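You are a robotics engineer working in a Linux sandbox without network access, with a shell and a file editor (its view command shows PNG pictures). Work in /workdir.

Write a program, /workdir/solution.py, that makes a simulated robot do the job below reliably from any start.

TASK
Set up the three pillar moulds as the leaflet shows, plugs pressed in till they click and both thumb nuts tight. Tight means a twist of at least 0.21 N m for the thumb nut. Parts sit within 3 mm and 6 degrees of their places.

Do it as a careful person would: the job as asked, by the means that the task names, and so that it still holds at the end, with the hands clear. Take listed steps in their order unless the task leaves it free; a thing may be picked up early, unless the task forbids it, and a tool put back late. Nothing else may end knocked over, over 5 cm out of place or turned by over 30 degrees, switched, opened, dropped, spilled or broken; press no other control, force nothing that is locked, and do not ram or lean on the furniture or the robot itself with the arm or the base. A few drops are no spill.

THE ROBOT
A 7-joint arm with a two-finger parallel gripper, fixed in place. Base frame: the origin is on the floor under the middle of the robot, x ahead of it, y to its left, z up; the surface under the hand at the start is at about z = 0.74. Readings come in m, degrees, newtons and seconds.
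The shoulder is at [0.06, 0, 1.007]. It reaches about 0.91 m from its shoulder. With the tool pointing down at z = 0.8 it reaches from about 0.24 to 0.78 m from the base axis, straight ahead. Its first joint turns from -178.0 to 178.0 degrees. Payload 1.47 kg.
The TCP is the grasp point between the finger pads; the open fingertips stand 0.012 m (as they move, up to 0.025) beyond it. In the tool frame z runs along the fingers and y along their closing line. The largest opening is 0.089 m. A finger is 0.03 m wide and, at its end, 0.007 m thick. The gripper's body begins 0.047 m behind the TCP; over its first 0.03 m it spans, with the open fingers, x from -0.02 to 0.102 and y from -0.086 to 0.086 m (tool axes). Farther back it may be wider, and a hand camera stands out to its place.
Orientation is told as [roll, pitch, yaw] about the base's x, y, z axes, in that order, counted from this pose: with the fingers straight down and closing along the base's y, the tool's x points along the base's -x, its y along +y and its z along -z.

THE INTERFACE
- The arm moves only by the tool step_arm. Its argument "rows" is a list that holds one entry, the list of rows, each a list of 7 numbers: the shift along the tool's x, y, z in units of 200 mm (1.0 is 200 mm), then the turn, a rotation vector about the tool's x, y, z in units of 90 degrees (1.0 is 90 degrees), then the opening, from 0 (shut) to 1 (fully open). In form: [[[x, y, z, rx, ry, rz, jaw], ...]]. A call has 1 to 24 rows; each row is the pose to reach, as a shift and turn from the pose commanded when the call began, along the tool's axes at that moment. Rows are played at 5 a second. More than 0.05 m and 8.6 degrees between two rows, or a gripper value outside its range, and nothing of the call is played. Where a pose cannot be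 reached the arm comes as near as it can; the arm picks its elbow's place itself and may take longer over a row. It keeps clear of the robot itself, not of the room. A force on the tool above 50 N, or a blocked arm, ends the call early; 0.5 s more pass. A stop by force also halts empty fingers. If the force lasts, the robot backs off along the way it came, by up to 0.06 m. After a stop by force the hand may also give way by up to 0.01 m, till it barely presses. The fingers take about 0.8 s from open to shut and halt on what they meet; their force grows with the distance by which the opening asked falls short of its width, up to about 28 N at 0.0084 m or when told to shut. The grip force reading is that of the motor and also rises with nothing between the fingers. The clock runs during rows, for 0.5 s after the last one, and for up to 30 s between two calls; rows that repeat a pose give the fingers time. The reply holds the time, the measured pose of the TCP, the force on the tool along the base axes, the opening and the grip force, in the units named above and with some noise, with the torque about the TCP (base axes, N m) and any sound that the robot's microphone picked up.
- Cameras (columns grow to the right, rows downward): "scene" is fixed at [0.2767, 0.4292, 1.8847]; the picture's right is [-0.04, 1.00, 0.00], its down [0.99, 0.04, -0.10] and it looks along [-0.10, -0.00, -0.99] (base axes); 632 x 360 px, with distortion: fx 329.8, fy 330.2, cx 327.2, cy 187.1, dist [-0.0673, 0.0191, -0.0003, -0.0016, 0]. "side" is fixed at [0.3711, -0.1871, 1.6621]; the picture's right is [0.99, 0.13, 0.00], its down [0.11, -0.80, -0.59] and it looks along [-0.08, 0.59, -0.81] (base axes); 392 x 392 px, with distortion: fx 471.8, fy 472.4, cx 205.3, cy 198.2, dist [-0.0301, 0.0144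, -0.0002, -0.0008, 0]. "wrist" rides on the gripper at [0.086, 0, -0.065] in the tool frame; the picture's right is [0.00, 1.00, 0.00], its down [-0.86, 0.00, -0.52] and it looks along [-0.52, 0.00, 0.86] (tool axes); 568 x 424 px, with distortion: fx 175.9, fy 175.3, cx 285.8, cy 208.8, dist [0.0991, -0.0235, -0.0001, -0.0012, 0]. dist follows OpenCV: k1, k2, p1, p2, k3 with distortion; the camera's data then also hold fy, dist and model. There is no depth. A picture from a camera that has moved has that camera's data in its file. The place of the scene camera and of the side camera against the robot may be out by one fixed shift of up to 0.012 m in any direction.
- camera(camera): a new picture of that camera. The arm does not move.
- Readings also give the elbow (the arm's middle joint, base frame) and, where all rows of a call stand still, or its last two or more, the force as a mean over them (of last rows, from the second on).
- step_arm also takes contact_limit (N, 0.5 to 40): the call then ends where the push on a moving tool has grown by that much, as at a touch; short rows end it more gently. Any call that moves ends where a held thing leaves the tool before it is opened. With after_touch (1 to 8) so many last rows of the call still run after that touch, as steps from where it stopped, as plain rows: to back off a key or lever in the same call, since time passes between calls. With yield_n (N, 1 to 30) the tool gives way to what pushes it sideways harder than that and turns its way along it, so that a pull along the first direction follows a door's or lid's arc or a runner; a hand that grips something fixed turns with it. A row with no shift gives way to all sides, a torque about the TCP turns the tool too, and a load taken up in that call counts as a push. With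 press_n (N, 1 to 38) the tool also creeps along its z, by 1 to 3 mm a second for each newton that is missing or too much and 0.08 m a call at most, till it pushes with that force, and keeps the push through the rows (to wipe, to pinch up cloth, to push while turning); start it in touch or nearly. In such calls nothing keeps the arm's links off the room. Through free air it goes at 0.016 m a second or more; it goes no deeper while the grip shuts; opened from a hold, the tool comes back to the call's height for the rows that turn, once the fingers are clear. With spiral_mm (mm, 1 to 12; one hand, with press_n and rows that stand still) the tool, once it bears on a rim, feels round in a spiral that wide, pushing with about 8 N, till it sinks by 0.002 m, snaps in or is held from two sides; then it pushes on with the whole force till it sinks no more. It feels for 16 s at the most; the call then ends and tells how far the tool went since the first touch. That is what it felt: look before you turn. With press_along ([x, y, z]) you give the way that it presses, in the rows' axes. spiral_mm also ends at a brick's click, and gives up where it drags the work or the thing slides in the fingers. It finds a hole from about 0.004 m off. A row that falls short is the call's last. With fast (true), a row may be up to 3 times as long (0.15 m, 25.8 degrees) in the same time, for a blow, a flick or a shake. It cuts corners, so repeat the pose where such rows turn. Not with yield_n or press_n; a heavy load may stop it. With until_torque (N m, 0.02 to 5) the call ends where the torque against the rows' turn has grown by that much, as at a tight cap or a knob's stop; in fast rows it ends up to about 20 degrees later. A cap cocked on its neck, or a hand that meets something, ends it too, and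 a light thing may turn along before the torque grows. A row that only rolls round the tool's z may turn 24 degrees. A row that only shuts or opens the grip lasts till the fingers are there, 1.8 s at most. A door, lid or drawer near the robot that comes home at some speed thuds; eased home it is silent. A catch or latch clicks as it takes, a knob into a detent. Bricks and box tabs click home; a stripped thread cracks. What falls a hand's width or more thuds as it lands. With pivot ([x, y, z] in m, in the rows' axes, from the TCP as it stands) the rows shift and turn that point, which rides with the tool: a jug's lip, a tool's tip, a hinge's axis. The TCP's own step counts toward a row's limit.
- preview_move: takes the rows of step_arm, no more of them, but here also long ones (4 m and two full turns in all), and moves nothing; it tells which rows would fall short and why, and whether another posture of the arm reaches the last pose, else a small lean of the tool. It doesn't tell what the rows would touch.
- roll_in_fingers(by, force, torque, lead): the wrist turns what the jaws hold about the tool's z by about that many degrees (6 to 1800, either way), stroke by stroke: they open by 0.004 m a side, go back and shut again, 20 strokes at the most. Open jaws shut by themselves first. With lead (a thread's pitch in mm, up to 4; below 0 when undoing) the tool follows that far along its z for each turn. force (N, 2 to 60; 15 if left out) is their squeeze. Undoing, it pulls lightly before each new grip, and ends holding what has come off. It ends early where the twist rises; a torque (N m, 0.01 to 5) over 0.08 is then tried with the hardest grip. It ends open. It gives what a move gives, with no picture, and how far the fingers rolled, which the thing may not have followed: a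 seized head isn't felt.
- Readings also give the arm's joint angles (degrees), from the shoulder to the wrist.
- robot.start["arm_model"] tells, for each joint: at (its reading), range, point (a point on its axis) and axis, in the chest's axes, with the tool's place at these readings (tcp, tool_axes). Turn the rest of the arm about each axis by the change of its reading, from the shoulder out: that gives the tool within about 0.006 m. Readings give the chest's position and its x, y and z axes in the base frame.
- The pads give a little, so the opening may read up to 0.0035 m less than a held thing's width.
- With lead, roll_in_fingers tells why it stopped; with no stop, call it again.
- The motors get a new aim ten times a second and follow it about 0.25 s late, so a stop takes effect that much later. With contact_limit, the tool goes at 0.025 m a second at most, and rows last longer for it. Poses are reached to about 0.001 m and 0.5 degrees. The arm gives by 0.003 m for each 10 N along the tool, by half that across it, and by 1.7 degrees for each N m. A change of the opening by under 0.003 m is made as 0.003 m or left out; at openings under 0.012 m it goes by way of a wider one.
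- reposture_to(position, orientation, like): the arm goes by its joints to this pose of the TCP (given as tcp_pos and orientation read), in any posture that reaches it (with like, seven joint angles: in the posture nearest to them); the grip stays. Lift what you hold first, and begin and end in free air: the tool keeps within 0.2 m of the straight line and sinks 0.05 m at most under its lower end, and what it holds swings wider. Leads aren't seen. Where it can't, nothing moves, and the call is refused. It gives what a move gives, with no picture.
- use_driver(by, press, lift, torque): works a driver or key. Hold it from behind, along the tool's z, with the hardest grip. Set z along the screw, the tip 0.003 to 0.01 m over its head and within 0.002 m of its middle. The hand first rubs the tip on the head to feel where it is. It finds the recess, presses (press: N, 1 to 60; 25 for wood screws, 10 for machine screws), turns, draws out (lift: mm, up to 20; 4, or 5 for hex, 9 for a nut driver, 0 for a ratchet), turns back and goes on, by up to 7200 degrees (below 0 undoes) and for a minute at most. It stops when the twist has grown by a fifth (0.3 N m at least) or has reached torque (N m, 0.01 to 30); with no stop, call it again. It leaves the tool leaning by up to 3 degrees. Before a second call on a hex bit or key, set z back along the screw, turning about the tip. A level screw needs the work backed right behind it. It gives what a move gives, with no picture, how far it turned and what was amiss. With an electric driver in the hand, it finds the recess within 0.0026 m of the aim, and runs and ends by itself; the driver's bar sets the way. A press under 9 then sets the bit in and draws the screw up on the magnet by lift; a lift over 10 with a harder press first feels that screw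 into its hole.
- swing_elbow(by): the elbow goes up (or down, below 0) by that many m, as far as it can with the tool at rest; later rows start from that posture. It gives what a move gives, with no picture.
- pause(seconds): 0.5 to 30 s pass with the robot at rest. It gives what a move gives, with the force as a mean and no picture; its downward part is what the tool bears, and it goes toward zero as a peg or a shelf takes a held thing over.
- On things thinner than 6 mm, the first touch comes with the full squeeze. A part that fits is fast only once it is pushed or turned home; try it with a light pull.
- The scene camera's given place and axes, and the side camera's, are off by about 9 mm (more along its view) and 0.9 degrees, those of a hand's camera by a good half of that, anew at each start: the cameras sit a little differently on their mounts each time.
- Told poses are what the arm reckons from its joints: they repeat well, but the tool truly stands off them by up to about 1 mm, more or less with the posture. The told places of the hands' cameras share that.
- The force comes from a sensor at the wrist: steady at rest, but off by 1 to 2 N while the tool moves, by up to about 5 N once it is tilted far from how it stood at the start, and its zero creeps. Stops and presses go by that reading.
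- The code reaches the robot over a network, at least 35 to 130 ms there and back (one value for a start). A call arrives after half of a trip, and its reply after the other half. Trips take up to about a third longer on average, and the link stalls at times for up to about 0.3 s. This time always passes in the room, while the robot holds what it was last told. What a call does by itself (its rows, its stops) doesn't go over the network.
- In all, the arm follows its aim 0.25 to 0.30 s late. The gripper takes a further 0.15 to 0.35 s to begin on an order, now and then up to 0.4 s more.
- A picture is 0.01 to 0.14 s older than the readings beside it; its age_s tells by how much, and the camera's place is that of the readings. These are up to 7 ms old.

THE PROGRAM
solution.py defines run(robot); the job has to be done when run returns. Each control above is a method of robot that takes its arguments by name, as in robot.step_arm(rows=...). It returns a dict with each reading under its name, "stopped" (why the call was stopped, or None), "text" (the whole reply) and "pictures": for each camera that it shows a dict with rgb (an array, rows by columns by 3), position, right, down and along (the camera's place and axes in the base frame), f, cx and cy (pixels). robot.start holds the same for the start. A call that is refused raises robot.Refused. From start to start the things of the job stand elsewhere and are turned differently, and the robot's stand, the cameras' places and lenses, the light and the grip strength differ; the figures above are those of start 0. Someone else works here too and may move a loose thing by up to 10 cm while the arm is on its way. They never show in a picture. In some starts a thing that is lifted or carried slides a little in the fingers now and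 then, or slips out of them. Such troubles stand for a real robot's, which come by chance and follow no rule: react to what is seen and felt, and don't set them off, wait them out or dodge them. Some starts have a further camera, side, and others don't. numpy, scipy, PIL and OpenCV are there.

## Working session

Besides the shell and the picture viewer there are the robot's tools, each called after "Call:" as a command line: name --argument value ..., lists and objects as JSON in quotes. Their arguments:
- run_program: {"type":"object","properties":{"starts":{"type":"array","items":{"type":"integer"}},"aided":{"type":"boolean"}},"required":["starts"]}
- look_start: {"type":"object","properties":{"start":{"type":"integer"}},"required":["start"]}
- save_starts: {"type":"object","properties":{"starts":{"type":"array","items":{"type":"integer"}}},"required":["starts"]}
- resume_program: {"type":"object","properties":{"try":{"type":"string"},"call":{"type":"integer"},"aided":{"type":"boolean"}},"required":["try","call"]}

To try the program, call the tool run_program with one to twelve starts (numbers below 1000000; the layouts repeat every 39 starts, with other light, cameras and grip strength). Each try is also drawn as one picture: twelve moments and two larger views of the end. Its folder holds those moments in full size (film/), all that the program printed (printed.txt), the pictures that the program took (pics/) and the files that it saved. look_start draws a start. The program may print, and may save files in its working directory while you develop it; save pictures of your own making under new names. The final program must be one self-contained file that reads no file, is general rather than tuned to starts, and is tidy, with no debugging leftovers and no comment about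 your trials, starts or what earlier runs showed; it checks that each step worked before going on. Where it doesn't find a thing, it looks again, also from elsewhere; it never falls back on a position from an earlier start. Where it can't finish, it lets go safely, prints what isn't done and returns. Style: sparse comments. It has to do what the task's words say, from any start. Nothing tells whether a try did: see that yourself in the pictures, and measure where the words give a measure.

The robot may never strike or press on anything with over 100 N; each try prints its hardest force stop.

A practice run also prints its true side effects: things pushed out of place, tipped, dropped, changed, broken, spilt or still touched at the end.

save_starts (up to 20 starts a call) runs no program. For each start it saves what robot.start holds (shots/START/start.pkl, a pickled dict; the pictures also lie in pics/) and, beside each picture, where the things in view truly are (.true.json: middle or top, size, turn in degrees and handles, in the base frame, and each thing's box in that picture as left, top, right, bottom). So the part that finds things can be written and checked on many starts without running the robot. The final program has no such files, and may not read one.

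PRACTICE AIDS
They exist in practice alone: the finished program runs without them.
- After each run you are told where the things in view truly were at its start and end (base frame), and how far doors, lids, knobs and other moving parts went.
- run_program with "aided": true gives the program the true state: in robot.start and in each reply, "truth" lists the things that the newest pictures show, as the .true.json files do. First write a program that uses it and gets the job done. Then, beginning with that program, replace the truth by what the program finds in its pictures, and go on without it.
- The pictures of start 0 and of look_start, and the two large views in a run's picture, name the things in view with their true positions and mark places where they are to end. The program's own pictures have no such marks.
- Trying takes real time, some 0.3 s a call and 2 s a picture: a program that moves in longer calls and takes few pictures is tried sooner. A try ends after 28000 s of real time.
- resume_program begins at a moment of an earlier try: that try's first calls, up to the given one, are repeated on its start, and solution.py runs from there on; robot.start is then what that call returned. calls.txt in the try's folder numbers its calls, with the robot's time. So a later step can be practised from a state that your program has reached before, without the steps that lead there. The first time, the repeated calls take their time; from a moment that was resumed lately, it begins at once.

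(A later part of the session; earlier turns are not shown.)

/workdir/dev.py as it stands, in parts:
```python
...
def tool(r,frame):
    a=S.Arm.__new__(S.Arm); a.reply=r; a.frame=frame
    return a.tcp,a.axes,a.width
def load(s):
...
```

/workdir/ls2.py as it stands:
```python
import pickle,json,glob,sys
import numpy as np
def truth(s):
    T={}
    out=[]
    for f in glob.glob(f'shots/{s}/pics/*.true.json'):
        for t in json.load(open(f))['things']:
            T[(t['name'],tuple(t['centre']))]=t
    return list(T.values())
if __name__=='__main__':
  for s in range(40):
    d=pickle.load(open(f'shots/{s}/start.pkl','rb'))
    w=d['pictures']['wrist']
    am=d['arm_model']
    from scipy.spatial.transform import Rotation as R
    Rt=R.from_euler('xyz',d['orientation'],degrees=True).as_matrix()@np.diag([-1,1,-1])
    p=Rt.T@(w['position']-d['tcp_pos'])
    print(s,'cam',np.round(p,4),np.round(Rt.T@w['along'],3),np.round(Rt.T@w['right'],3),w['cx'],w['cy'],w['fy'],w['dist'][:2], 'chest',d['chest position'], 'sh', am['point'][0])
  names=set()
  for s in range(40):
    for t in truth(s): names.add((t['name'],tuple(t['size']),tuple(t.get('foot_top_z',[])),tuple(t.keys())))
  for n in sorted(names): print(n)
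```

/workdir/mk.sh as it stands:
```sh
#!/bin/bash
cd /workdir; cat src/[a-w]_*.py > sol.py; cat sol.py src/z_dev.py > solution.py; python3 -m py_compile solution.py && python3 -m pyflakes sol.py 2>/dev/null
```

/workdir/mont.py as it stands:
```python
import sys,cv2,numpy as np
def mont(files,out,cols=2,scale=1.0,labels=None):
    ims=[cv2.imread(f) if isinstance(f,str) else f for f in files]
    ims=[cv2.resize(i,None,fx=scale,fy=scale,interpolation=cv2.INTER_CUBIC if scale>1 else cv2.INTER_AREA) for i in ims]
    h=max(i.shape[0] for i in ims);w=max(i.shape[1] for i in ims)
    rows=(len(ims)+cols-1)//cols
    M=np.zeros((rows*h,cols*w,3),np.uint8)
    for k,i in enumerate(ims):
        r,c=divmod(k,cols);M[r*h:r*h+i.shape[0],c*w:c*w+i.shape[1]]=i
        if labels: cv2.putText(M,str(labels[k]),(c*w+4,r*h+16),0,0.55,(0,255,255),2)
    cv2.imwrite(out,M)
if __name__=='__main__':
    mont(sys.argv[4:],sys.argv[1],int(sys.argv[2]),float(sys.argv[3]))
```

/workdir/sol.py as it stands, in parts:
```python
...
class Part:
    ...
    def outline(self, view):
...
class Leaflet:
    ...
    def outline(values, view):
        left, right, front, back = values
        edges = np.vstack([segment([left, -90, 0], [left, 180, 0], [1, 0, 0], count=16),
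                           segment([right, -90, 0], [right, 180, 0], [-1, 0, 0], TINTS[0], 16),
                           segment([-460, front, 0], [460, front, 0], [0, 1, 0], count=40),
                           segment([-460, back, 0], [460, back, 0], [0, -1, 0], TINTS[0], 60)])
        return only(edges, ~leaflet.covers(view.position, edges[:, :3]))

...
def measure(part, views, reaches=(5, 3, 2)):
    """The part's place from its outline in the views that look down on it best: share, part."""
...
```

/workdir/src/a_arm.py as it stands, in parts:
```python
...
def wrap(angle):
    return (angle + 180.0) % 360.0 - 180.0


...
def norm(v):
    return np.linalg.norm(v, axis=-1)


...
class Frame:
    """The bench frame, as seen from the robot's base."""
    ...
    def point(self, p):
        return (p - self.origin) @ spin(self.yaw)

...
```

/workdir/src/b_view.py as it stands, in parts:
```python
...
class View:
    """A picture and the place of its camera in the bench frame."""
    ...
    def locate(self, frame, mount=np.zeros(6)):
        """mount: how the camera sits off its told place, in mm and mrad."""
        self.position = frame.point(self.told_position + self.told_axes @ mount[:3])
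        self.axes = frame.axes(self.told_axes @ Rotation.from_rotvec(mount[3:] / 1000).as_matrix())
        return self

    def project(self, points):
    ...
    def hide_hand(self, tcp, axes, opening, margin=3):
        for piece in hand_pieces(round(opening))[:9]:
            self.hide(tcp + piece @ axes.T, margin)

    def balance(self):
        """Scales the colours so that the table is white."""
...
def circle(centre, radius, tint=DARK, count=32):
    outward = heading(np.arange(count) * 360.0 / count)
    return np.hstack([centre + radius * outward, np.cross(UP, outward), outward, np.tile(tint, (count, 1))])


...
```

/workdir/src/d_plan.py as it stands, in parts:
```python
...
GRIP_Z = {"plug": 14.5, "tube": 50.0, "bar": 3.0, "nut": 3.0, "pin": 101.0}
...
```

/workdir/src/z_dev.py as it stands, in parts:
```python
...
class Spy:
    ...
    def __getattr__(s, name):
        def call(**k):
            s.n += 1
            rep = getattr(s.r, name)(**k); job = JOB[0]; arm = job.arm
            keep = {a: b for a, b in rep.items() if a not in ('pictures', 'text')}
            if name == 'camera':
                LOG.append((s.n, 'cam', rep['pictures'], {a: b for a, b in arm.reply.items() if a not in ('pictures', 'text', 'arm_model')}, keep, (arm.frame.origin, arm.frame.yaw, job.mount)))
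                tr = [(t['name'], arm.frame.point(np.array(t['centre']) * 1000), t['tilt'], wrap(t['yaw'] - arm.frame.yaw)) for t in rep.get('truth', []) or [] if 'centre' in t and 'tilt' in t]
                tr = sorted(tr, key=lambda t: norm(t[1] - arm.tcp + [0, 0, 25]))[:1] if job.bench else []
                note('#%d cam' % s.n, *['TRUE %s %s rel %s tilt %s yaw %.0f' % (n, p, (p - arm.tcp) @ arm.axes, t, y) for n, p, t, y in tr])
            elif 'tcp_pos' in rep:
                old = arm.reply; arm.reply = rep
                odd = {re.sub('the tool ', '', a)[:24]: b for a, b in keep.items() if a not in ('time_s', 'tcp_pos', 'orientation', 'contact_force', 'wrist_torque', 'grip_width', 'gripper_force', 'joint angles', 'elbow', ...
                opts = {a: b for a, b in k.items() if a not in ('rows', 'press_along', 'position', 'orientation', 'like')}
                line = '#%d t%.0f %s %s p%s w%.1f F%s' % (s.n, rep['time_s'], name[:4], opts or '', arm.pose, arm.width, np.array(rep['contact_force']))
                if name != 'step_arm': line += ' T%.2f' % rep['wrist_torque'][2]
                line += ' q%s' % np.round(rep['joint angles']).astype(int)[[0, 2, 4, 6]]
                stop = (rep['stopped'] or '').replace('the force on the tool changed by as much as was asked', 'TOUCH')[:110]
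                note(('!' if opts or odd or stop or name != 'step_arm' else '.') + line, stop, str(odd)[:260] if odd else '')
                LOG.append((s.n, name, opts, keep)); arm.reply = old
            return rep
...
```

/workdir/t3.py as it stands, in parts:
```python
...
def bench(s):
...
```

Call:
run_program --starts '[0,9,21]' --aided true

```text
start 0: the program ran to its end; ended at 241 s after 141 calls; force stops 0; side effects: md plug1 is still touched; picture: runs/014_start0/film.png
truly, at the start (base frame, m): slim mould tube middle [0.183, 0.386, 0.78], turned -164.0 degrees; wick pin middle [0.454, 0.32, 0.806], turned 136.0 degrees; medium mould tube middle [0.14, 0.613, 0.78], turned -107.0 degrees; wick pin middle [0.483, 0.292, 0.806], turned 136.0 degrees; wide mould tube middle [0.049, 0.812, 0.78], turned 61.0 degrees; wick pin middle [0.512, 0.265, 0.806], turned 136.0 degrees; wick bar middle [0.413, 0.237, 0.747], turned -29.0 degrees; mould plug middle [0.283, 0.499, 0.752], turned -29.0 degrees; mould plug middle [-0.003, 0.754, 0.752], turned 158.0 degrees; mould plug middle [0.059, 0.702, 0.752], turned -157.0 degrees; thumb nut middle [0.548, 0.367, 0.747], turned 99.0 degrees; thumb nut middle [0.609, 0.257, 0.747], turned -175.0 degrees; mould leaflet middle [0.354, 0.558, 0.89], turned -46.0 degrees
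truly, at the end (base frame, m): slim mould tube middle [0.183, 0.386, 0.78], turned -164.0 degrees; wick pin middle [0.454, 0.32, 0.806], turned 136.0 degrees; medium mould tube middle [0.14, 0.613, 0.78], turned -107.0 degrees; wick pin middle [0.483, 0.292, 0.806], turned 136.0 degrees; wide mould tube middle [0.049, 0.812, 0.78], turned 61.0 degrees; wick pin middle [0.512, 0.265, 0.806], turned 136.0 degrees; wick bar middle [0.413, 0.237, 0.747], turned -29.0 degrees; mould plug middle [0.19, 0.496, 0.765], turned -99.0 degrees; mould plug middle [0.233, 0.452, 0.766], turned 160.0 degrees; mould plug middle [0.281, 0.405, 0.765], turned 83.0 degrees; thumb nut middle [0.548, 0.367, 0.747], turned 99.0 degrees; thumb nut middle [0.609, 0.257, 0.747], turned -175.0 degrees; mould leaflet middle [0.354, 0.558, 0.89], turned -46.0 degrees; pin block middle [0.483, 0.294, 0.76], turned -44.0 degrees
the red plug does not click
Not done: the red plug does not click
t 241 cpu 18

start 9: the program ran to its end; ended at 530 s after 272 calls; force stops 0; side effects: md nut1 on the floor; picture: runs/014_start9/film.png
truly, at the start (base frame, m): slim mould tube middle [0.439, 0.131, 0.78], turned 58.0 degrees; wick pin middle [0.417, -0.206, 0.806], turned 96.0 degrees; medium mould tube middle [0.42, 0.461, 0.78], turned 111.0 degrees; wick pin middle [0.421, -0.246, 0.806], turned 96.0 degrees; wide mould tube middle [0.504, 0.383, 0.78], turned -176.0 degrees; wick pin middle [0.425, -0.285, 0.806], turned 96.0 degrees; wick bar middle [0.313, -0.146, 0.747], turned 101.0 degrees; mould plug middle [0.316, 0.344, 0.752], turned 145.0 degrees; mould plug middle [0.405, 0.354, 0.752], turned 112.0 degrees; mould plug middle [0.432, 0.264, 0.752],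 turned -51.0 degrees; thumb nut middle [0.455, 0.02, 0.747], turned 71.0 degrees; thumb nut middle [0.532, -0.385, 0.747], turned 98.0 degrees; mould leaflet middle [0.547, 0.034, 0.89], turned -89.0 degrees
truly, at the end (base frame, m): slim mould tube middle [0.385, 0.116, 0.805], turned 177.0 degrees; wick pin middle [0.417, -0.206, 0.806], turned 96.0 degrees; medium mould tube middle [0.385, 0.056, 0.805], turned 70.0 degrees; wick pin middle [0.421, -0.246, 0.806], turned 96.0 degrees; wide mould tube middle [0.385, -0.012, 0.805], turned 83.0 degrees; wick pin middle [0.425, -0.285, 0.806], turned 96.0 degrees; wick bar middle [0.385, 0.049, 0.852], turned -90.0 degrees; mould plug middle [0.385, 0.116, 0.765], turned 156.0 degrees; mould plug middle [0.385, 0.055, 0.765], turned 113.0 degrees; mould plug middle [0.385, -0.012, 0.765], turned -161.0 degrees; thumb nut middle [0.385, 0.162, 0.868], turned 46.0 degrees; thumb nut middle [-1.703, 2.673, 0.014], turned -166.0 degrees; mould leaflet middle [0.547, 0.034, 0.89], turned -89.0 degrees; pin block middle [0.422, -0.245, 0.76], turned -84.0 degrees
the grip shut on nothing
Not done: the grip shut on nothing
t 530 cpu 20

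start 21: the program ran to its end; ended at 217 s after 121 calls; force stops 0; side effects: md plug0 is still touched; picture: runs/014_start21/film.png
truly, at the start (base frame, m): slim mould tube middle [0.163, 0.793, 0.78], turned -85.0 degrees; wick pin middle [0.532, 0.245, 0.806], turned 126.0 degrees; medium mould tube middle [0.289, 0.542, 0.78], turned 64.0 degrees; wick pin middle [0.555, 0.213, 0.806], turned 126.0 degrees; wide mould tube middle [0.18, 0.544, 0.78], turned -157.0 degrees; wick pin middle [0.579, 0.18, 0.806], turned 126.0 degrees; wick bar middle [0.555, 0.096, 0.747], turned -41.0 degrees; mould plug middle [0.198, 0.719, 0.752], turned -178.0 degrees; mould plug middle [0.225, 0.628, 0.752], turned 85.0 degrees; mould plug middle [0.307, 0.348, 0.752], turned 148.0 degrees; thumb nut middle [0.4, 0.254, 0.747], turned 161.0 degrees; thumb nut middle [0.699, 0.157, 0.747], turned 178.0 degrees
truly, at the end (base frame, m): slim mould tube middle [0.163, 0.793, 0.78], turned -85.0 degrees; wick pin middle [0.532, 0.245, 0.806], turned 126.0 degrees; medium mould tube middle [0.289, 0.542, 0.78], turned 64.0 degrees; wick pin middle [0.555, 0.213, 0.806], turned 126.0 degrees; wide mould tube middle [0.18, 0.544, 0.78], turned -157.0 degrees; wick pin middle [0.579, 0.18, 0.806], turned 126.0 degrees; wick bar middle [0.555, 0.096, 0.747], turned -41.0 degrees; mould plug middle [0.332, 0.425, 0.766], turned -127.0 degrees; mould plug middle [0.375, 0.382, 0.765], turned 108.0 degrees; mould plug middle [0.422, 0.334, 0.765], turned 68.0 degrees; thumb nut middle [0.4, 0.254, 0.747], turned 161.0 degrees; thumb nut middle [0.699, 0.157, 0.747], turned 178.0 degrees; mould leaflet middle [0.494, 0.481, 0.89], turned -46.0 degrees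; pin block middle [0.556, 0.214, 0.76], turned -54.0 degrees
the yellow plug does not click
Not done: the yellow plug does not click
t 217 cpu 15
```

```bash
cd /workdir && sed -n '/> transfer/,$p' runs/014_start0/trace.txt | grep -v '^ *\.#' | cut -c1-230 | tail -48; sed -n '/> fit_plug/,$p' runs/014_start21/trace.txt | grep -A7 fit_plug | cut -c1-250 | tail -9
```

```text
    !#107 t165 step  p[-383.2   44.3   42.6  140.2   20. ] w36.7 F[ 0.6 -0.4  0.9] q[ 82  19 -24  12]  {'joints allow a turn abou': [190.0, -200.0]}
    !#108 t167 step  p[-382.8   44.2  190.8  140.2   19.9] w36.7 F[ 0.4 -0.5  0.4] q[ 82  23 -20   9]  {'joints allow a turn abou': [180.0, -190.0]}
  !#109 t168 step  p[-323.5    4.3  190.4  139.7   20. ] w36.7 F[ 0.9 -0.3  0.1] q[ 74  25 -19  10]  {'joints allow a turn abou': [180.0, -200.0]}
  #110 cam TRUE mould plug [-326.3    6.7  160. ] rel [-7.  -0.2 29.8] tilt 1 yaw -158
  > set_down red plug[-325.5    5.9    0.     0. ] [-323.5    4.2   42.6  140.    20. ]
    !#111 t170 step  p[-324.1    4.5   62.6  140.2   20. ] w36.7 F[ 0.5 -0.4  0.4] q[ 77  20 -25  14]  {'joints allow a turn abou': [180.0, -210.0]}
    !#112 t171 step  p[-323.5    3.6   62.6  140.2   20. ] w36.7 F[ 0.5 -0.4  0.6] q[ 77  20 -25  14]  {'joints allow a turn abou': [180.0, -210.0]}
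    !#113 t172 step  p[-323.5    3.8   62.6  139.7   19.9] w36.7 F[ 0.5 -0.4  0.3] q[ 78  19 -25  16]  {'joints allow a turn abou': [180.0, -210.0]}
    !#114 t173 step  p[-322.9    4.5   62.4  140.2   20. ] w36.7 F[ 0.5 -0.4  0.5] q[ 77  20 -25  14]  {'joints allow a turn abou': [180.0, -210.0]}
    !#115 t177 step {'contact_limit': 3.0} p[-324.     4.7   42.6  140.2   20. ] w36.7 F[ 0.5 -0.3  1. ] q[ 78  19 -26  15] stopped in row 12: TOUCH; the commanded pose now lies on the row's line, as far along as the tool got {'jo
  > let_go red plug[-325.5    5.9    0.     0. ]
    !#116 t178 step  p[-324.1    4.6   42.5  140.2   19.9] w48.7 F[ 0.5 -0.6  0.7] q[ 78  18 -26  16]  {'joints allow a turn abou': [170.0, -210.0]}
    !#117 t180 step  p[-322.8    4.   190.8  140.2   20. ] w48.7 F[ 0.3 -0.5  0.8] q[ 73  26 -18  10]  {'joints allow a turn abou': [180.0, -200.0]}
  #118 cam TRUE mould plug [-326.3    6.7   12. ] rel [-57.1   0.4 169.5] tilt 0 yaw -157
> transfer red plug[-325.5    5.9    0.     0. ] G(140,0,0 c5) red plug*[-5.  0. 12.  0.]
  > pick red plug[-325.5    5.9    0.     0. ] G(140,0,0 c5)
    !#119 t182 step  p[-325.7    6.4  186.8  139.8   -0.1] w48.7 F[ 0.1 -0.3 -0.2] q[ 84  23 -18   6]  {'joints allow a turn abou': [180.0, -190.0]}
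    > sight red plug[-325.5    5.9    0.     0. ]
      #120 cam TRUE mould plug [-326.3    6.7   12. ] rel [  0.9   0.5 174.8] tilt 0 yaw -157
      = spot (0.95 red plug[-325.5    5.9    0.     0. ])
      = measure (1.00 red plug[-325.9    6.7    0.     0. ])
    !#121 t183 step  p[-326.3    7.    73.3  139.9    0.2] w48.7 F[-0.1 -0.3 -0.5] q[ 82  22 -20   8]  {'joints allow a turn abou': [180.0, -190.0]}
    > sight red plug[-325.9    6.7    0.     0. ]
      #122 cam TRUE mould plug [-326.3    6.7   12. ] rel [-0.5 -0.7 61.3] tilt 0 yaw -157
      = spot (0.94 red plug[-323.9    6.7    0.     0. ])
      = measure (0.74 red plug[-326.7    8.     0.     0. ])
    !#123 t184 step  p[-326.2    8.1   59.7  139.9   -0.2] w48.7 F[ 0.2 -0.3 -0.2] q[ 82  22 -20   8]  {'joints allow a turn abou': [180.0, -190.0]}
    !#124 t186 step  p[-326.5    8.    59.6  140.4    0.3] w48.7 F[ 0.1 -0.1 -0.4] q[ 82  22 -20   8]  {'joints allow a turn abou': [180.0, -190.0]}
    !#125 t187 step  p[-327.1    7.4   59.3  139.9   -0.2] w48.7 F[ 0.2 -0.2 -0.3] q[ 82  22 -20   8]  {'joints allow a turn abou': [180.0, -190.0]}
    !#126 t188 step  p[-326.5    8.1   59.7  139.9   -0.2] w48.7 F[ 0.  -0.2 -0.3] q[ 82  22 -20   8]  {'joints allow a turn abou': [180.0, -190.0]}
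    !#127 t190 step {'contact_limit': 4} p[-326.8    8.5   38.1  139.9    0.3] w48.7 F[ 0.2 -0.2 -0.2] q[ 82  21 -21   8]  {'joints allow a turn abou': [180.0, -190.0]}
    !#128 t191 step  p[-327.2    8.9   38.9  139.9   -0. ] w48.7 F[ 0.   0.2 -0.3] q[ 82  21 -20   8]  {'joints allow a turn abou': [180.0, -190.0]}
    !#129 t192 step  p[-326.3    7.4   38.8  140.4   -0.1] w48.7 F[ 0.2 -0.2 -0.3] q[ 82  21 -20   8]  {'joints allow a turn abou': [180.0, -190.0]}
    !#130 t193 step  p[-326.3    7.4   38.9  139.9   -0.1] w48.7 F[ 0.1 -0.2 -0.3] q[ 82  21 -20   8]  {'joints allow a turn abou': [180.0, -190.0]}
    !#131 t195 step  p[-326.5    8.1   38.5  139.9   -0.1] w36.7 F[ 0.1 -0.3 -0.3] q[ 82  21 -20   8]  {'joints allow a turn abou': [180.0, -190.0]}
    !#132 t197 step  p[-326.7    7.1  187.8  139.9    0.1] w36.7 F[ 0.1 -0.4 -0.6] q[ 84  22 -18   6]  {'joints allow a turn abou': [180.0, -190.0]}
  !#133 t199 step  p[ -5.1  -0.7 186.3 140.    0.1] w36.7 F[ 0.1  0.  -0.6] q[ 48  22  -3 -24]  {'joints allow a turn abou': [200.0, -150.0]}
  #134 cam TRUE mould plug [ -4.5  -1.1 160. ] rel [-0.8 -0.1 26.3] tilt 0 yaw -157
  > fit_plug red plug*[-5.  0. 12.  0.] [ -5.    0.   50.8 140.    0. ]
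    !#135 t201 step  p[ -4.9   0.6  68.8 140.    0.1] w36.7 F[ 0.1 -0.4 -0.5] q[ 49  21 -10 -19]  {'joints allow a turn abou': [210.0, -190.0]}
    !#136 t202 step  p[ -5.2   0.4  69.  140.    0.1] w36.7 F[ 0.2 -0.3 -0.6] q[ 48  21  -9 -20]  {'joints allow a turn abou': [210.0, -190.0]}
    !#137 t203 step  p[ -5.2   0.3  68.7 140.   -0.4] w36.7 F[ 0.1 -0.3 -0.6] q[ 49  21 -10 -19]  {'joints allow a turn abou': [210.0, -190.0]}
    !#138 t204 step  p[ -4.3  -0.5  68.5 140.    0.1] w36.7 F[ 0.  -0.2 -0.5] q[ 49  21 -10 -19]  {'joints allow a turn abou': [210.0, -190.0]}
    !#139 t207 step {'contact_limit': 4} p[ -5.5   0.2  52.2 140.    0.1] w36.7 F[0.  0.2 0. ] q[ 49  20 -11 -18] stopped in row 10: TOUCH; the commanded pose now lies on the row's line, as far along as the tool got {'joints allow
    !#140 t224 step {'press_n': 30, 'spiral_mm': 4} p[ -5.    0.4  52.  140.8   0.6] w36.7 F[-4.7  1.6  7.1] q[ 48  21 -11 -19]  {'joints allow a turn abou': [230.0, -190.0], 'went since the first tou': [0.0004, -0.0009, -0.0001]}
    !#141 t241 step {'press_n': 38, 'spiral_mm': 4} p[ -6.9  -1.4  52.1 141.   -0.1] w36.7 F[7.6 1.7 7.4] q[ 50  20 -15 -14]  {'joints allow a turn abou': [220.0, -190.0], 'went since the first tou': [-0.0026, 0.0001, 0.0001]}
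    TROUBLE the red plug does not click
leaflet Leaflet(at=array([  5. , 110.9,   0. ]), yaw=-1) edges [-485.5  485.  -114.1  207.6] shoulder [ 192.  -442.4  267.1] mount [-0.6  0.   2.7 -3.9 -4.8  5.7]
--
  > fit_plug yellow plug*[-66.   0.  12.   0.] [-66.    0.   51.3 170.    0. ]
    !#115 t177 step  p[-66.5  -0.2  68.3 170.3  -0.2] w28.1 F[ 0.  -0.1 -0.3] q[ 38  20 -11 -60]  {'joints allow a turn abou': [270.0, -150.0]}
    !#116 t178 step  p[-65.5   0.4  69.4 169.7   0.1] w28.1 F[-0.1  0.  -0.2] q[ 38  20 -10 -60]  {'joints allow a turn abou': [270.0, -150.0]}
    !#117 t179 step  p[-65.4   0.2  69.3 170.2   0.3] w28.1 F[ 0.2 -0.2 -0.3] q[ 37  20 -10 -61]  {'joints allow a turn abou': [270.0, -150.0]}
    !#118 t180 step  p[-66.4   0.1  69.5 169.8  -0.3] w28.1 F[-0.1  0.  -0.3] q[ 38  20 -11 -59]  {'joints allow a turn abou': [270.0, -150.0]}
    !#119 t183 step {'contact_limit': 4} p[-66.6   0.   52.6 170.2   0.1] w28.1 F[0.3 0.9 0.9] q[ 40  18 -10 -60] stopped in row 11: TOUCH; the commanded pose now lies on the row's line, as far along as the tool got {'joints allow a turn abou': [270.
    !#120 t200 step {'press_n': 30, 'spiral_mm': 4} p[-67.3   0.9  52.  170.9  -1.3] w28.1 F[-0.3  0.1  8.7] q[ 40  18 -12 -60]  {'joints allow a turn abou': [270.0, -140.0], 'went since the first tou': [0.0002, 0.0009, -0.0003]}
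    !#121 t217 step {'press_n': 38, 'spiral_mm': 4} p[-67.    0.2  52.1 172.5  -1.3] w28.1 F[0.3 1.3 6.5] q[ 40  19 -13 -60]  {'joints allow a turn abou': [270.0, -140.0], 'went since the first tou': [-0.0002, -0.0008, -0.0001]}
```

```bash
cd /workdir && sed -n '/> transfer.*tube/,$p' runs/014_start9/trace.txt | grep -v '^ *\.#' | grep -v '= spot\|> sight\|> let_go\|> pick' | cut -c1-250 | tail -62
```

```text
    !#223 t334 step  p[  0.3  -0.6 175.  179.6  -0.5] w30.4 F[-0.6  0.1 -0.3] q[ 32 -22 -12 -71]  {'joints allow a turn abou': [270.0, -150.0]}
  #224 cam TRUE wick bar [  0.7   0.7 112. ] rel [ 0.2  1.4 63. ] tilt 0 yaw -0
> transfer nut[415.2 -54.1   0.    0. ] G(40,0,0 c0) nut*[-112.    0.  128.    0.]
    !#225 t339 step  p[415.1 -54.8 175.4  39.9   0. ] w40.4 F[-0.9  0.2 -0.2] q[-11 -43   1  -4]  {'joints allow a turn abou': [180.0, -170.0]}
      #226 cam TRUE thumb nut [418.6 -50.8   7. ] rel [  5.3  -0.8 168.4] tilt 0 yaw -49
      = measure (0.64 nut[418.1 -50.6   0.    0. ])
    !#227 t340 step  p[417.7 -50.5  65.3  40.    0. ] w40.4 F[-0.8  0.1 -0.1] q[-15 -38  17 -16]  {'joints allow a turn abou': [220.0, -170.0]}
      #228 cam TRUE thumb nut [418.6 -50.8   7. ] rel [ 0.5  0.8 58.3] tilt 0 yaw -49
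      = measure (0.68 nut[417.9 -51.    0.    0. ])
    !#229 t342 step  p[417.9 -50.5  49.6  40.    0. ] w40.4 F[-0.7  0.  -0.2] q[-15 -38  20 -18]  {'joints allow a turn abou': [220.0, -170.0]}
    !#230 t342 step  p[417.8 -50.5  49.7  40.    0. ] w40.4 F[-0.8  0.1 -0.2] q[-14 -38  20 -18]  {'joints allow a turn abou': [220.0, -170.0]}
    !#231 t344 step  p[417.9 -51.7  50.   40.    0. ] w40.4 F[-0.6  0.3 -0.4] q[-15 -38  20 -18]  {'joints allow a turn abou': [220.0, -170.0]}
    !#232 t344 step  p[417.8 -50.4  49.9  40.    0. ] w40.4 F[-0.8  0.2 -0.1] q[-14 -38  20 -18]  {'joints allow a turn abou': [220.0, -170.0]}
    !#233 t346 step {'contact_limit': 4} p[418.4 -51.7  27.7  40.    0. ] w40.4 F[-0.8  0.2 -0.2] q[-17 -36  24 -21]  {'joints allow a turn abou': [220.0, -170.0]}
    !#234 t347 step  p[417.5 -50.7  27.8  40.1   0. ] w40.4 F[-0.7 -0.1  0.1] q[-17 -36  24 -21]  {'joints allow a turn abou': [220.0, -170.0]}
    !#235 t348 step  p[418.5 -50.5  28.1  40.    0. ] w40.4 F[-0.8  0.1 -0.1] q[-17 -36  24 -21]  {'joints allow a turn abou': [220.0, -170.0]}
    !#236 t349 step  p[417.3 -50.7  27.8  40.    0. ] w40.4 F[-0.8  0.1 -0.2] q[-17 -36  24 -21]  {'joints allow a turn abou': [220.0, -170.0]}
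    !#237 t351 step  p[417.4 -50.6  27.9  39.8   0. ] w28.1 F[-0.8  0.1  0.1] q[-17 -36  24 -21]  {'joints allow a turn abou': [220.0, -170.0]}
    !#238 t353 step  p[417.8 -51.8 176.4  39.8   0. ] w28.1 F[-0.8 -0.1 -0.6] q[ -9 -45   2  -4]  {'joints allow a turn abou': [180.0, -170.0]}
  !#239 t356 step  p[-112.    -1.5  175.5  119.9    0.2] w28.1 F[-0.9 -0.1 -0.8] q[30 -3 -1 -2]  {'joints allow a turn abou': [200.0, -220.0]}
  #240 cam TRUE thumb nut [-112.3   -1.1  155. ] rel [ 0.4 -0.1 20.5] tilt 0 yaw 31
  > fit_nut nut*[-112.    0.  128.    0.] [-112.     0.   155.9  120.     0. ]
    !#241 t357 step  p[-112.     0.7  165.3  120.1   -0.1] w28.1 F[-0.6  0.1 -0.6] q[30 -3 -1 -3]  {'joints allow a turn abou': [200.0, -180.0]}
    !#242 t358 step  p[-111.7   -0.5  166.4  120.1   -0.1] w28.1 F[-0.7  0.1 -0.6] q[30 -3 -1 -3]  {'joints allow a turn abou': [200.0, -180.0]}
    !#243 t359 step  p[-111.8    0.7  166.2  120.1   -0.1] w28.1 F[-0.6 -0.3 -0.6] q[30 -3 -1 -3]  {'joints allow a turn abou': [200.0, -180.0]}
    !#244 t360 step  p[-111.7   -0.6  166.1  120.1    0.1] w28.1 F[-0.5  0.1 -0.5] q[30 -3 -2 -2]  {'joints allow a turn abou': [200.0, -220.0]}
    !#245 t362 step {'contact_limit': 3.0} p[-112.     0.3  154.7  119.9    0. ] w28.1 F[-0.3  0.2  0.4] q[30 -4 -1 -3] stopped in row 8: TOUCH; the commanded pose now lies on the row's line, as far along as the tool got {'joints allow a turn abou': 
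    > screw nut*[-112.    0.  128.    0.] 1700
      !#246 t428 roll {'by': 1700, 'force': 15, 'torque': 0.3, 'lead': 1.25} p[-112.5    0.6  150.9  -60.7    0. ] w42.0 F[-0.7 -0.3 -0.1] T-0.01 q[ -6  32  12 168]  {'fingers rolled': 1080.0, 'strokes': 7}
      !#247 t478 roll {'by': 614.0, 'force': 15, 'torque': 0.3, 'lead': 1.25} p[-112.2    0.2  148.7   45.1   -0.6] w42.0 F[-0.6 -0.5  0.3] T-0.01 q[ 8 18  8 65]  {'fingers rolled': 614.0, 'strokes': 5}
    !#248 t479 step  p[-112.2    0.2  148.7   45.1   -0.6] w39.1 F[-0.5 -0.4  0.2] q[ 8 18  8 65]  {'joints allow a turn abou': [130.0, -250.0]}
    !#249 t480 step  p[-112.3   -0.1  183.7   45.1   -0.5] w39.1 F[-0.5 -0.4 -0.2] q[ 8 18  8 65]  {'joints allow a turn abou': [120.0, -250.0]}
  #250 cam TRUE thumb nut [-112.3    0.9  128. ] rel [ 1.2 -0.6 55.7] tilt 0 yaw 136
> transfer nut[434.5 147.7   0.    0. ] G(-50,0,0 c3) nut*[112.   0. 128.   0.]
    !#251 t482 step  p[-47.4 -14.9 190.9  45.3  -0.1] w39.1 F[-0.4 -0.2 -0.2] q[ 5 12  6 57]  {'joints allow a turn abou': [130.0, -290.0]}
    !#252 t485 step  p[435.4 147.6 189.5 -50.    0. ] w39.1 F[-0.2 -0.3  0.1] q[-29 -14   8  96]  {'joints allow a turn abou': [90.0, -290.0]}
      #253 cam TRUE thumb nut [434.9 147.1   7. ] rel [  0.1  -0.3 182.5] tilt 0 yaw -172
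      = measure (0.86 nut[433.3 149.    0.    0. ])
    !#254 t486 step  p[432.8 149.8  64.9 -50.    0. ] w39.1 F[-0.5 -0.6 -0.2] q[-28 -13  10  95]  {'joints allow a turn abou': [100.0, -300.0]}
      #255 cam TRUE thumb nut [434.9 147.1   7. ] rel [ 3.4  0.1 57.9] tilt 0 yaw -172
      = measure (0.64 nut[432.2 149.6   0.    0. ])
    !#256 t488 step  p[431.9 149.3  50.3 -50.    0. ] w39.1 F[-0.5 -0.5 -0.3] q[-28 -13  11  94]  {'joints allow a turn abou': [100.0, -300.0]}
    !#257 t488 step  p[431.9 149.3  50.5 -50.    0. ] w39.1 F[-0.5 -0.4 -0.3] q[-28 -13  11  94]  {'joints allow a turn abou': [100.0, -300.0]}
    !#258 t489 step  p[432.9 150.3  49.1 -50.    0. ] w39.1 F[-0.3 -0.6 -0.2] q[-28 -13  11  94]  {'joints allow a turn abou': [100.0, -300.0]}
    !#259 t490 step  p[431.9 149.3  50.1 -50.    0. ] w39.1 F[-0.3 -0.5  0.1] q[-28 -13  11  94]  {'joints allow a turn abou': [100.0, -300.0]}
    !#260 t492 step {'contact_limit': 4} p[433.  149.6  28.  -50.    0. ] w39.1 F[-0.6 -0.4  0.1] q[-29 -12  11  94]  {'joints allow a turn abou': [100.0, -300.0]}
    !#261 t493 step  p[432.1 149.3  28.  -50.    0. ] w39.1 F[-0.5 -0.3 -0.1] q[-29 -12  11  94]  {'joints allow a turn abou': [100.0, -300.0]}
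    !#262 t494 step  p[432.1 149.4  27.9 -50.    0. ] w39.1 F[-0.4 -0.3 -0.1] q[-29 -12  11  94]  {'joints allow a turn abou': [100.0, -300.0]}
    !#263 t495 step  p[432.1 149.3  27.9 -50.    0. ] w28.1 F[-0.7 -0.2  0. ] q[-29 -12  11  94]  {'joints allow a turn abou': [100.0, -300.0]}
    !#264 t497 step  p[431.7 149.4 191.4 -50.   -0.1] w28.1 F[-0.6 -0.7 -0.4] q[-27 -16   8  96]  {'joints allow a turn abou': [90.0, -290.0]}
  !#265 t502 step  p[111.7   0.9 190.   79.8  -0.4] w28.1 F[-0.4 -0.4 -0.7] q[-11   0   0  -1]  {'joints allow a turn abou': [230.0, -230.0]}
  #266 cam TRUE thumb nut [112.7   4.6 170. ] rel [ 4.   0.3 20. ] tilt 0 yaw -42
  > fit_nut nut*[112.   0. 128.   0.] [112.    0.  155.9  80.    0. ]
    !#267 t503 step  p[112.   -0.3 165.7  79.8   0.1] w28.1 F[-0.8 -0.3 -0.4] q[-11   0   0  -1]  {'joints allow a turn abou': [230.0, -220.0]}
    !#268 t504 step  p[111.9   1.1 165.9  80.3   0.1] w28.1 F[-0.5 -0.3 -0.2] q[-11   0   0  -1]  {'joints allow a turn abou': [230.0, -220.0]}
    !#269 t505 step  p[112.1  -0.2 166.5  79.8   0.1] w28.1 F[-0.5 -0.5 -0.6] q[-11   0   0  -1]  {'joints allow a turn abou': [230.0, -220.0]}
    !#270 t506 step  p[112.1  -0.1 166.3  79.8   0.2] w28.1 F[-0.4 -0.5 -0.3] q[-11   0   0  -1]  {'joints allow a turn abou': [230.0, -220.0]}
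    !#271 t508 step {'contact_limit': 3.0} p[112.   -0.  157.2  80.3   0.1] w28.1 F[-0.7 -0.3  0.5] q[-11   0   0  -1] stopped in row 6: TOUCH; the commanded pose now lies on the row's line, as far along as the tool got {'joints allow a turn abou': [
    > screw nut*[112.   0. 128.   0.] 1700
      !#272 t530 roll {'by': 1700, 'force': 15, 'torque': 0.3, 'lead': 1.25} p[112.   -0.1 154.2  49.8  -0.2] w0.0 F[-0.4 -0.2  0.2] T0.00 q[-36  25  12  19] the grip shut on nothing {'heard': 'thud, thud', 'fingers rolled': 210.0, 'strokes': 2}
      TROUBLE the grip shut on nothing
leaflet Leaflet(at=array([ 14. , 114.2,   0. ]), yaw=1) edges [-484.8  484.8 -114.1  207.6] shoulder [  49.3 -324.6  267. ] mount [  0.9 -10.4   2.3   5.4   7.   -8.2]
```

```bash
cd /workdir && python3 - <<'E'
p='src/z_dev.py'; s=open(p).read()
s=s.replace("and not a.startswith('stopped in row')}","and not a.startswith(('stopped in row', 'joints allow'))}")
s=s.replace("stop = (rep['stopped'] or '').replace('the force on the tool changed by as much as was asked', 'TOUCH')[:110]","stop = re.sub('stopped in row |; the commanded.*', '', rep['stopped'] or '').replace('the force on the tool changed by as much as was asked', 'TOUCH')[:110]")
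open(p,'w').write(s)
E
cat >> dev.py <<'E'
class Run:
    def __init__(s,name):
        s.log,s.bench=pickle.load(open(glob.glob(f'runs/{name}*/log.pkl')[0],'rb'))
        s.cams={l[0]:l for l in s.log if l[1]=='cam'}
        o,y,s.mount=list(s.cams.values())[-1][5]; s.frame=S.Frame(o,y)
        if s.bench: s.leaflet=S.Leaflet(s.bench[0],s.bench[1]); s.edges=s.bench[2]
    def view(s,n,margin=3):
        l=s.cams[n]; v=S.View(l[2]['wrist']).locate(s.frame,s.mount); v.tool=tool(l[3],s.frame); v.hide_hand(*v.tool,margin); v.balance(); v.n=n
        v.truth=[(t['name'],s.frame.point(np.array(t['centre'])*1000),t) for t in l[4].get('truth',[]) if 'centre' in t]
        return v
def crop(v,at,outlines=(),half=45,sc=5,reach=None):
    c=v.project(np.array(at,float)); x0,y0=int(c[0]-half),int(c[1]-half)
    M=np.array([[sc,0,-sc*(x0-.5)-.5],[0,sc,-sc*(y0-.5)-.5]]); im=cv2.warpAffine(v.lens['rgb'][...,::-1].copy(),M,(2*half*sc,2*half*sc),flags=cv2.INTER_CUBIC)
    for k,o in enumerate(outlines):
        o=o[o[:,9:].any(1)] if o.shape[1]>3 else o
        for u in v.project(o[:,:3]): cv2.circle(im,tuple(np.int32(np.round(M@[*u,1]))),1,[(0,255,0),(255,0,255),(255,255,0)][k%3],-1)
    return im
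E
python3 - <<'E'
from dev import *
R=Run('014_start9'); ims=[]
for n in (226,228,240,253,255,266):
    v=R.view(n); c=min([t for t in v.truth if 'nut' in t[0]],key=lambda t:S.norm(t[1]-v.tool[0]))[1]
    p=S.Part('nut',0,c-[0,0,7.3]); sh,q=S.measure(p,[v])
    ims.append(crop(v,c,[p.outline(v),q.outline(v)],40,6)); print(n,sh,q.at-p.at)
mont(ims,'v/a.png',3)
E
```

```text
226 0.6136363636363636 [-0.59  0.11  0.  ]
228 0.6818181818181818 [-0.88 -0.37  0.  ]
240 0.0 [0. 0. 0.]
253 0.8636363636363636 [-1.56  1.92  0.  ]
255 0.6818181818181818 [-2.72  2.51  0.  ]
266 0.0 [0. 0. 0.]
```

View /workdir/v/a.png

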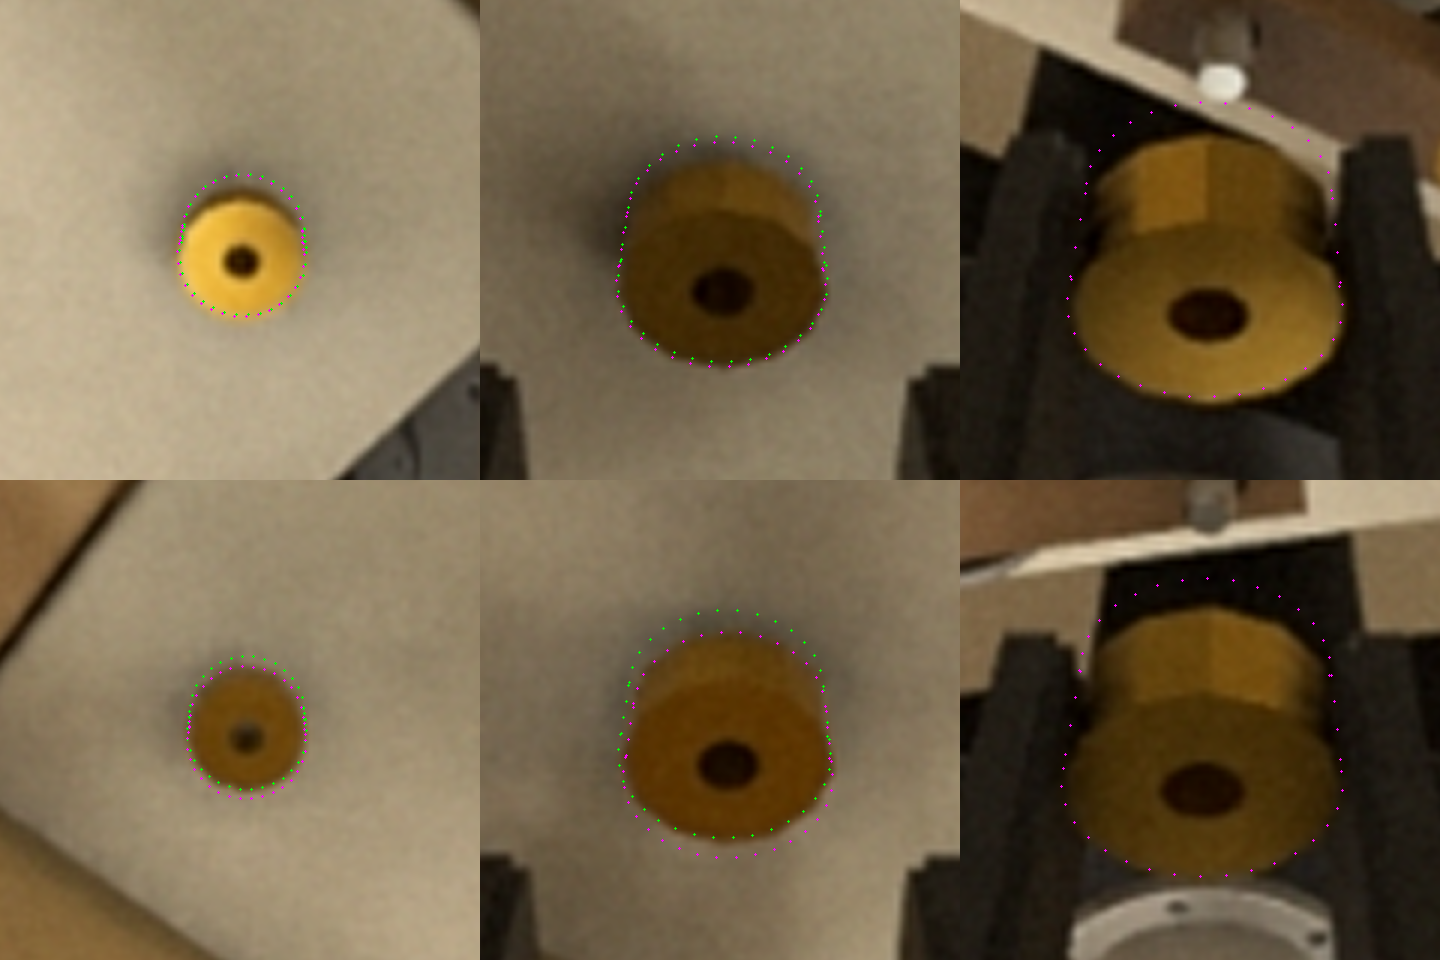

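```bash
cd /workdir && python3 - <<'E'
from dev import *
R=Run('014_start9'); ims=[]
ns=sorted(R.cams)[12:]
for n in ns:
    v=R.view(n); t=min(v.truth,key=lambda t:S.norm(t[1]-v.tool[0]+[0,0,25])); c=t[1]; name=t[0]
    rel=(c-v.tool[0])@v.tool[1]
    if rel[2]>110 or 'nut' in name: continue
    kind=name.split()[-1]; w=t[2]['size'][0]*1000
    size=int(round((w-{'plug':38,'tube':36}.get(kind,w))/8))
    p=S.Part(kind,size,c,S.wrap(t[2]['yaw']-R.frame.yaw)); p.at=c-[0,0,p.height/2]
    if abs(p.at[2])<1.5: p.at[2]=0
    v.free[:]=1
    sh,q=S.measure(p,[v]); print(n,p,rel,round(sh,2),(q.at-p.at)@v.tool[1])
    ims.append(crop(v,c+[0,0,20*(kind=='tube')],[p.outline(v)],70,2))
mont(ims[:20],'v/a.png',5)
E
```

```text
Traceback (most recent call last):
  File "<stdin>", line 10, in <module>
  File "/workdir/sol.py", line 540, in height
    return self.stack[-1][2]
           ^^^^^^^^^^
  File "/workdir/sol.py", line 527, in stack
    return {"plug": [(12 + more, 0, PLUG_FOOT), (19 + more, PLUG_FOOT, PLUG_FLANGE),
           ~~~~~~~~~~~~~~~~~~~~~~~~~~~~~~~~~~~~~~~~~~~~~~~~~~~~~~~~~~~~~~~~~~~~~~~~~
KeyError: 'leaflet'
```

View /workdir/v/a.png

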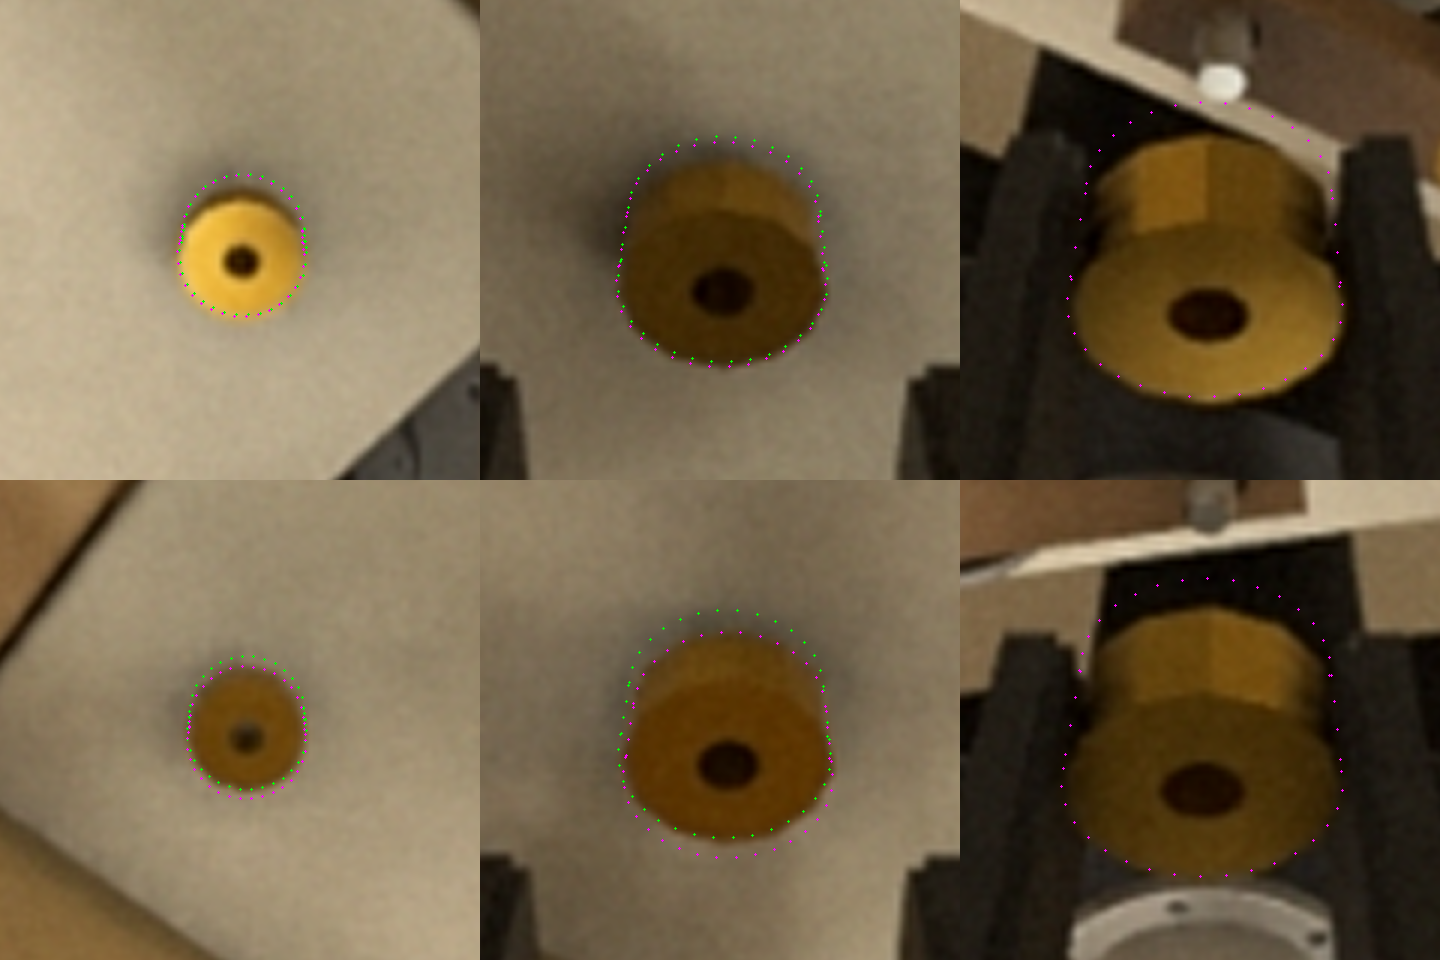

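```bash
cd /workdir && cat >> dev.py <<'E'
def true_part(R,t):
    name,c,d=t; kind=name.split()[-1]
    if kind not in S.STEPS: return None
    w=d['size'][0]*1000
    p=S.Part(kind,int(round((w-{'plug':38,'tube':36}.get(kind,w))/8)),c,S.wrap(d['yaw']-R.frame.yaw)); p.at=c-[0,0,p.height/2]
    if abs(p.at[2])<1.5: p.at[2]=0
    p.tilt=d['tilt']
    return p
def nearest(R,v):
    return min([p for p in (true_part(R,t) for t in v.truth) if p],key=lambda p:S.norm(p.at+[0,0,S.GRIP_Z[p.kind]+25]-v.tool[0]))
E
python3 - <<'E'
from dev import *
R=Run('014_start9'); ims=[]
for n in sorted(R.cams)[12:]:
    v=R.view(n); p=nearest(R,v)
    rel=(p.at+[0,0,S.GRIP_Z[p.kind]]-v.tool[0])@v.tool[1]
    if rel[2]>90 or p.kind=='nut': continue
    v.free[:]=1
    sh,q=S.measure(p,[v]); print(n,p,rel,round(sh,2),(q.at-p.at)@v.tool[1])
    ims.append(crop(v,p.at+[0,0,p.height*.7],[p.outline(v)],60,3))
mont(ims[:2]+ims[4:10]+ims[-4:],'v/a.png',4)
E
```

```text
50 pin [  10.1  -123.84   68.48] 0.57 [-1.35 -0.32  0.24]
54 blue plug [ 1.35 -0.83 59.  ] 0.74 [-0.33  0.67  0.  ]
67 blue plug [-0.96 -0.66 22.71] 0.41 [-0.64  0.99 -0.  ]
80 red plug [ 0.47 -0.09 59.9 ] 0.73 [ 0.16 -0.13  0.  ]
92 red plug [-0.92  0.12 24.5 ] 0.49 [-1.97  0.2  -0.  ]
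104 yellow plug [ 0.68  0.26 59.4 ] 0.77 [ 1.21  0.48 -0.  ]
116 yellow plug [-0.4   0.21 24.9 ] 0.51 [-0.08  0.25 -0.  ]
129 medium tube [ 0.57 -0.85 78.1 ] 1.0 [-1.31 -0.   -0.  ]
141 medium tube [ 0.94 -0.63 22.7 ] 0.65 [-0.31  1.54 -0.01]
154 wide tube [ 1.61 -0.27 76.3 ] 0.9 [-0.47 -0.07 -0.  ]
166 wide tube [ 1.23  0.25 23.  ] 0.85 [-1.42  0.46  0.  ]
178 slim tube [-0.04 -2.3  78.4 ] 1.0 [-0.97  1.21  0.  ]
190 slim tube [ 1.58  0.26 25.3 ] 0.75 [-2.51  0.38 -0.01]
200 pin [ 78.01 -92.51  68.11] 0.65 [0.05 0.28 0.  ]
202 bar [-0.01 -0.03 61.4 ] 0.96 [-0.84  0.36  0.  ]
214 bar [ 0.69  0.04 24.7 ] 0.78 [-1.39 -0.06  0.  ]
224 bar [ 0.19  1.42 67.  ] 0.79 [-0.39 -0.62  0.  ]
226 pin [  -0.6  -124.52   66.9 ] 0.63 [-1.25 -0.17  0.  ]
253 pin [ 17.49 145.69  81.76] 0.67 [0.26 1.28 0.01]
```

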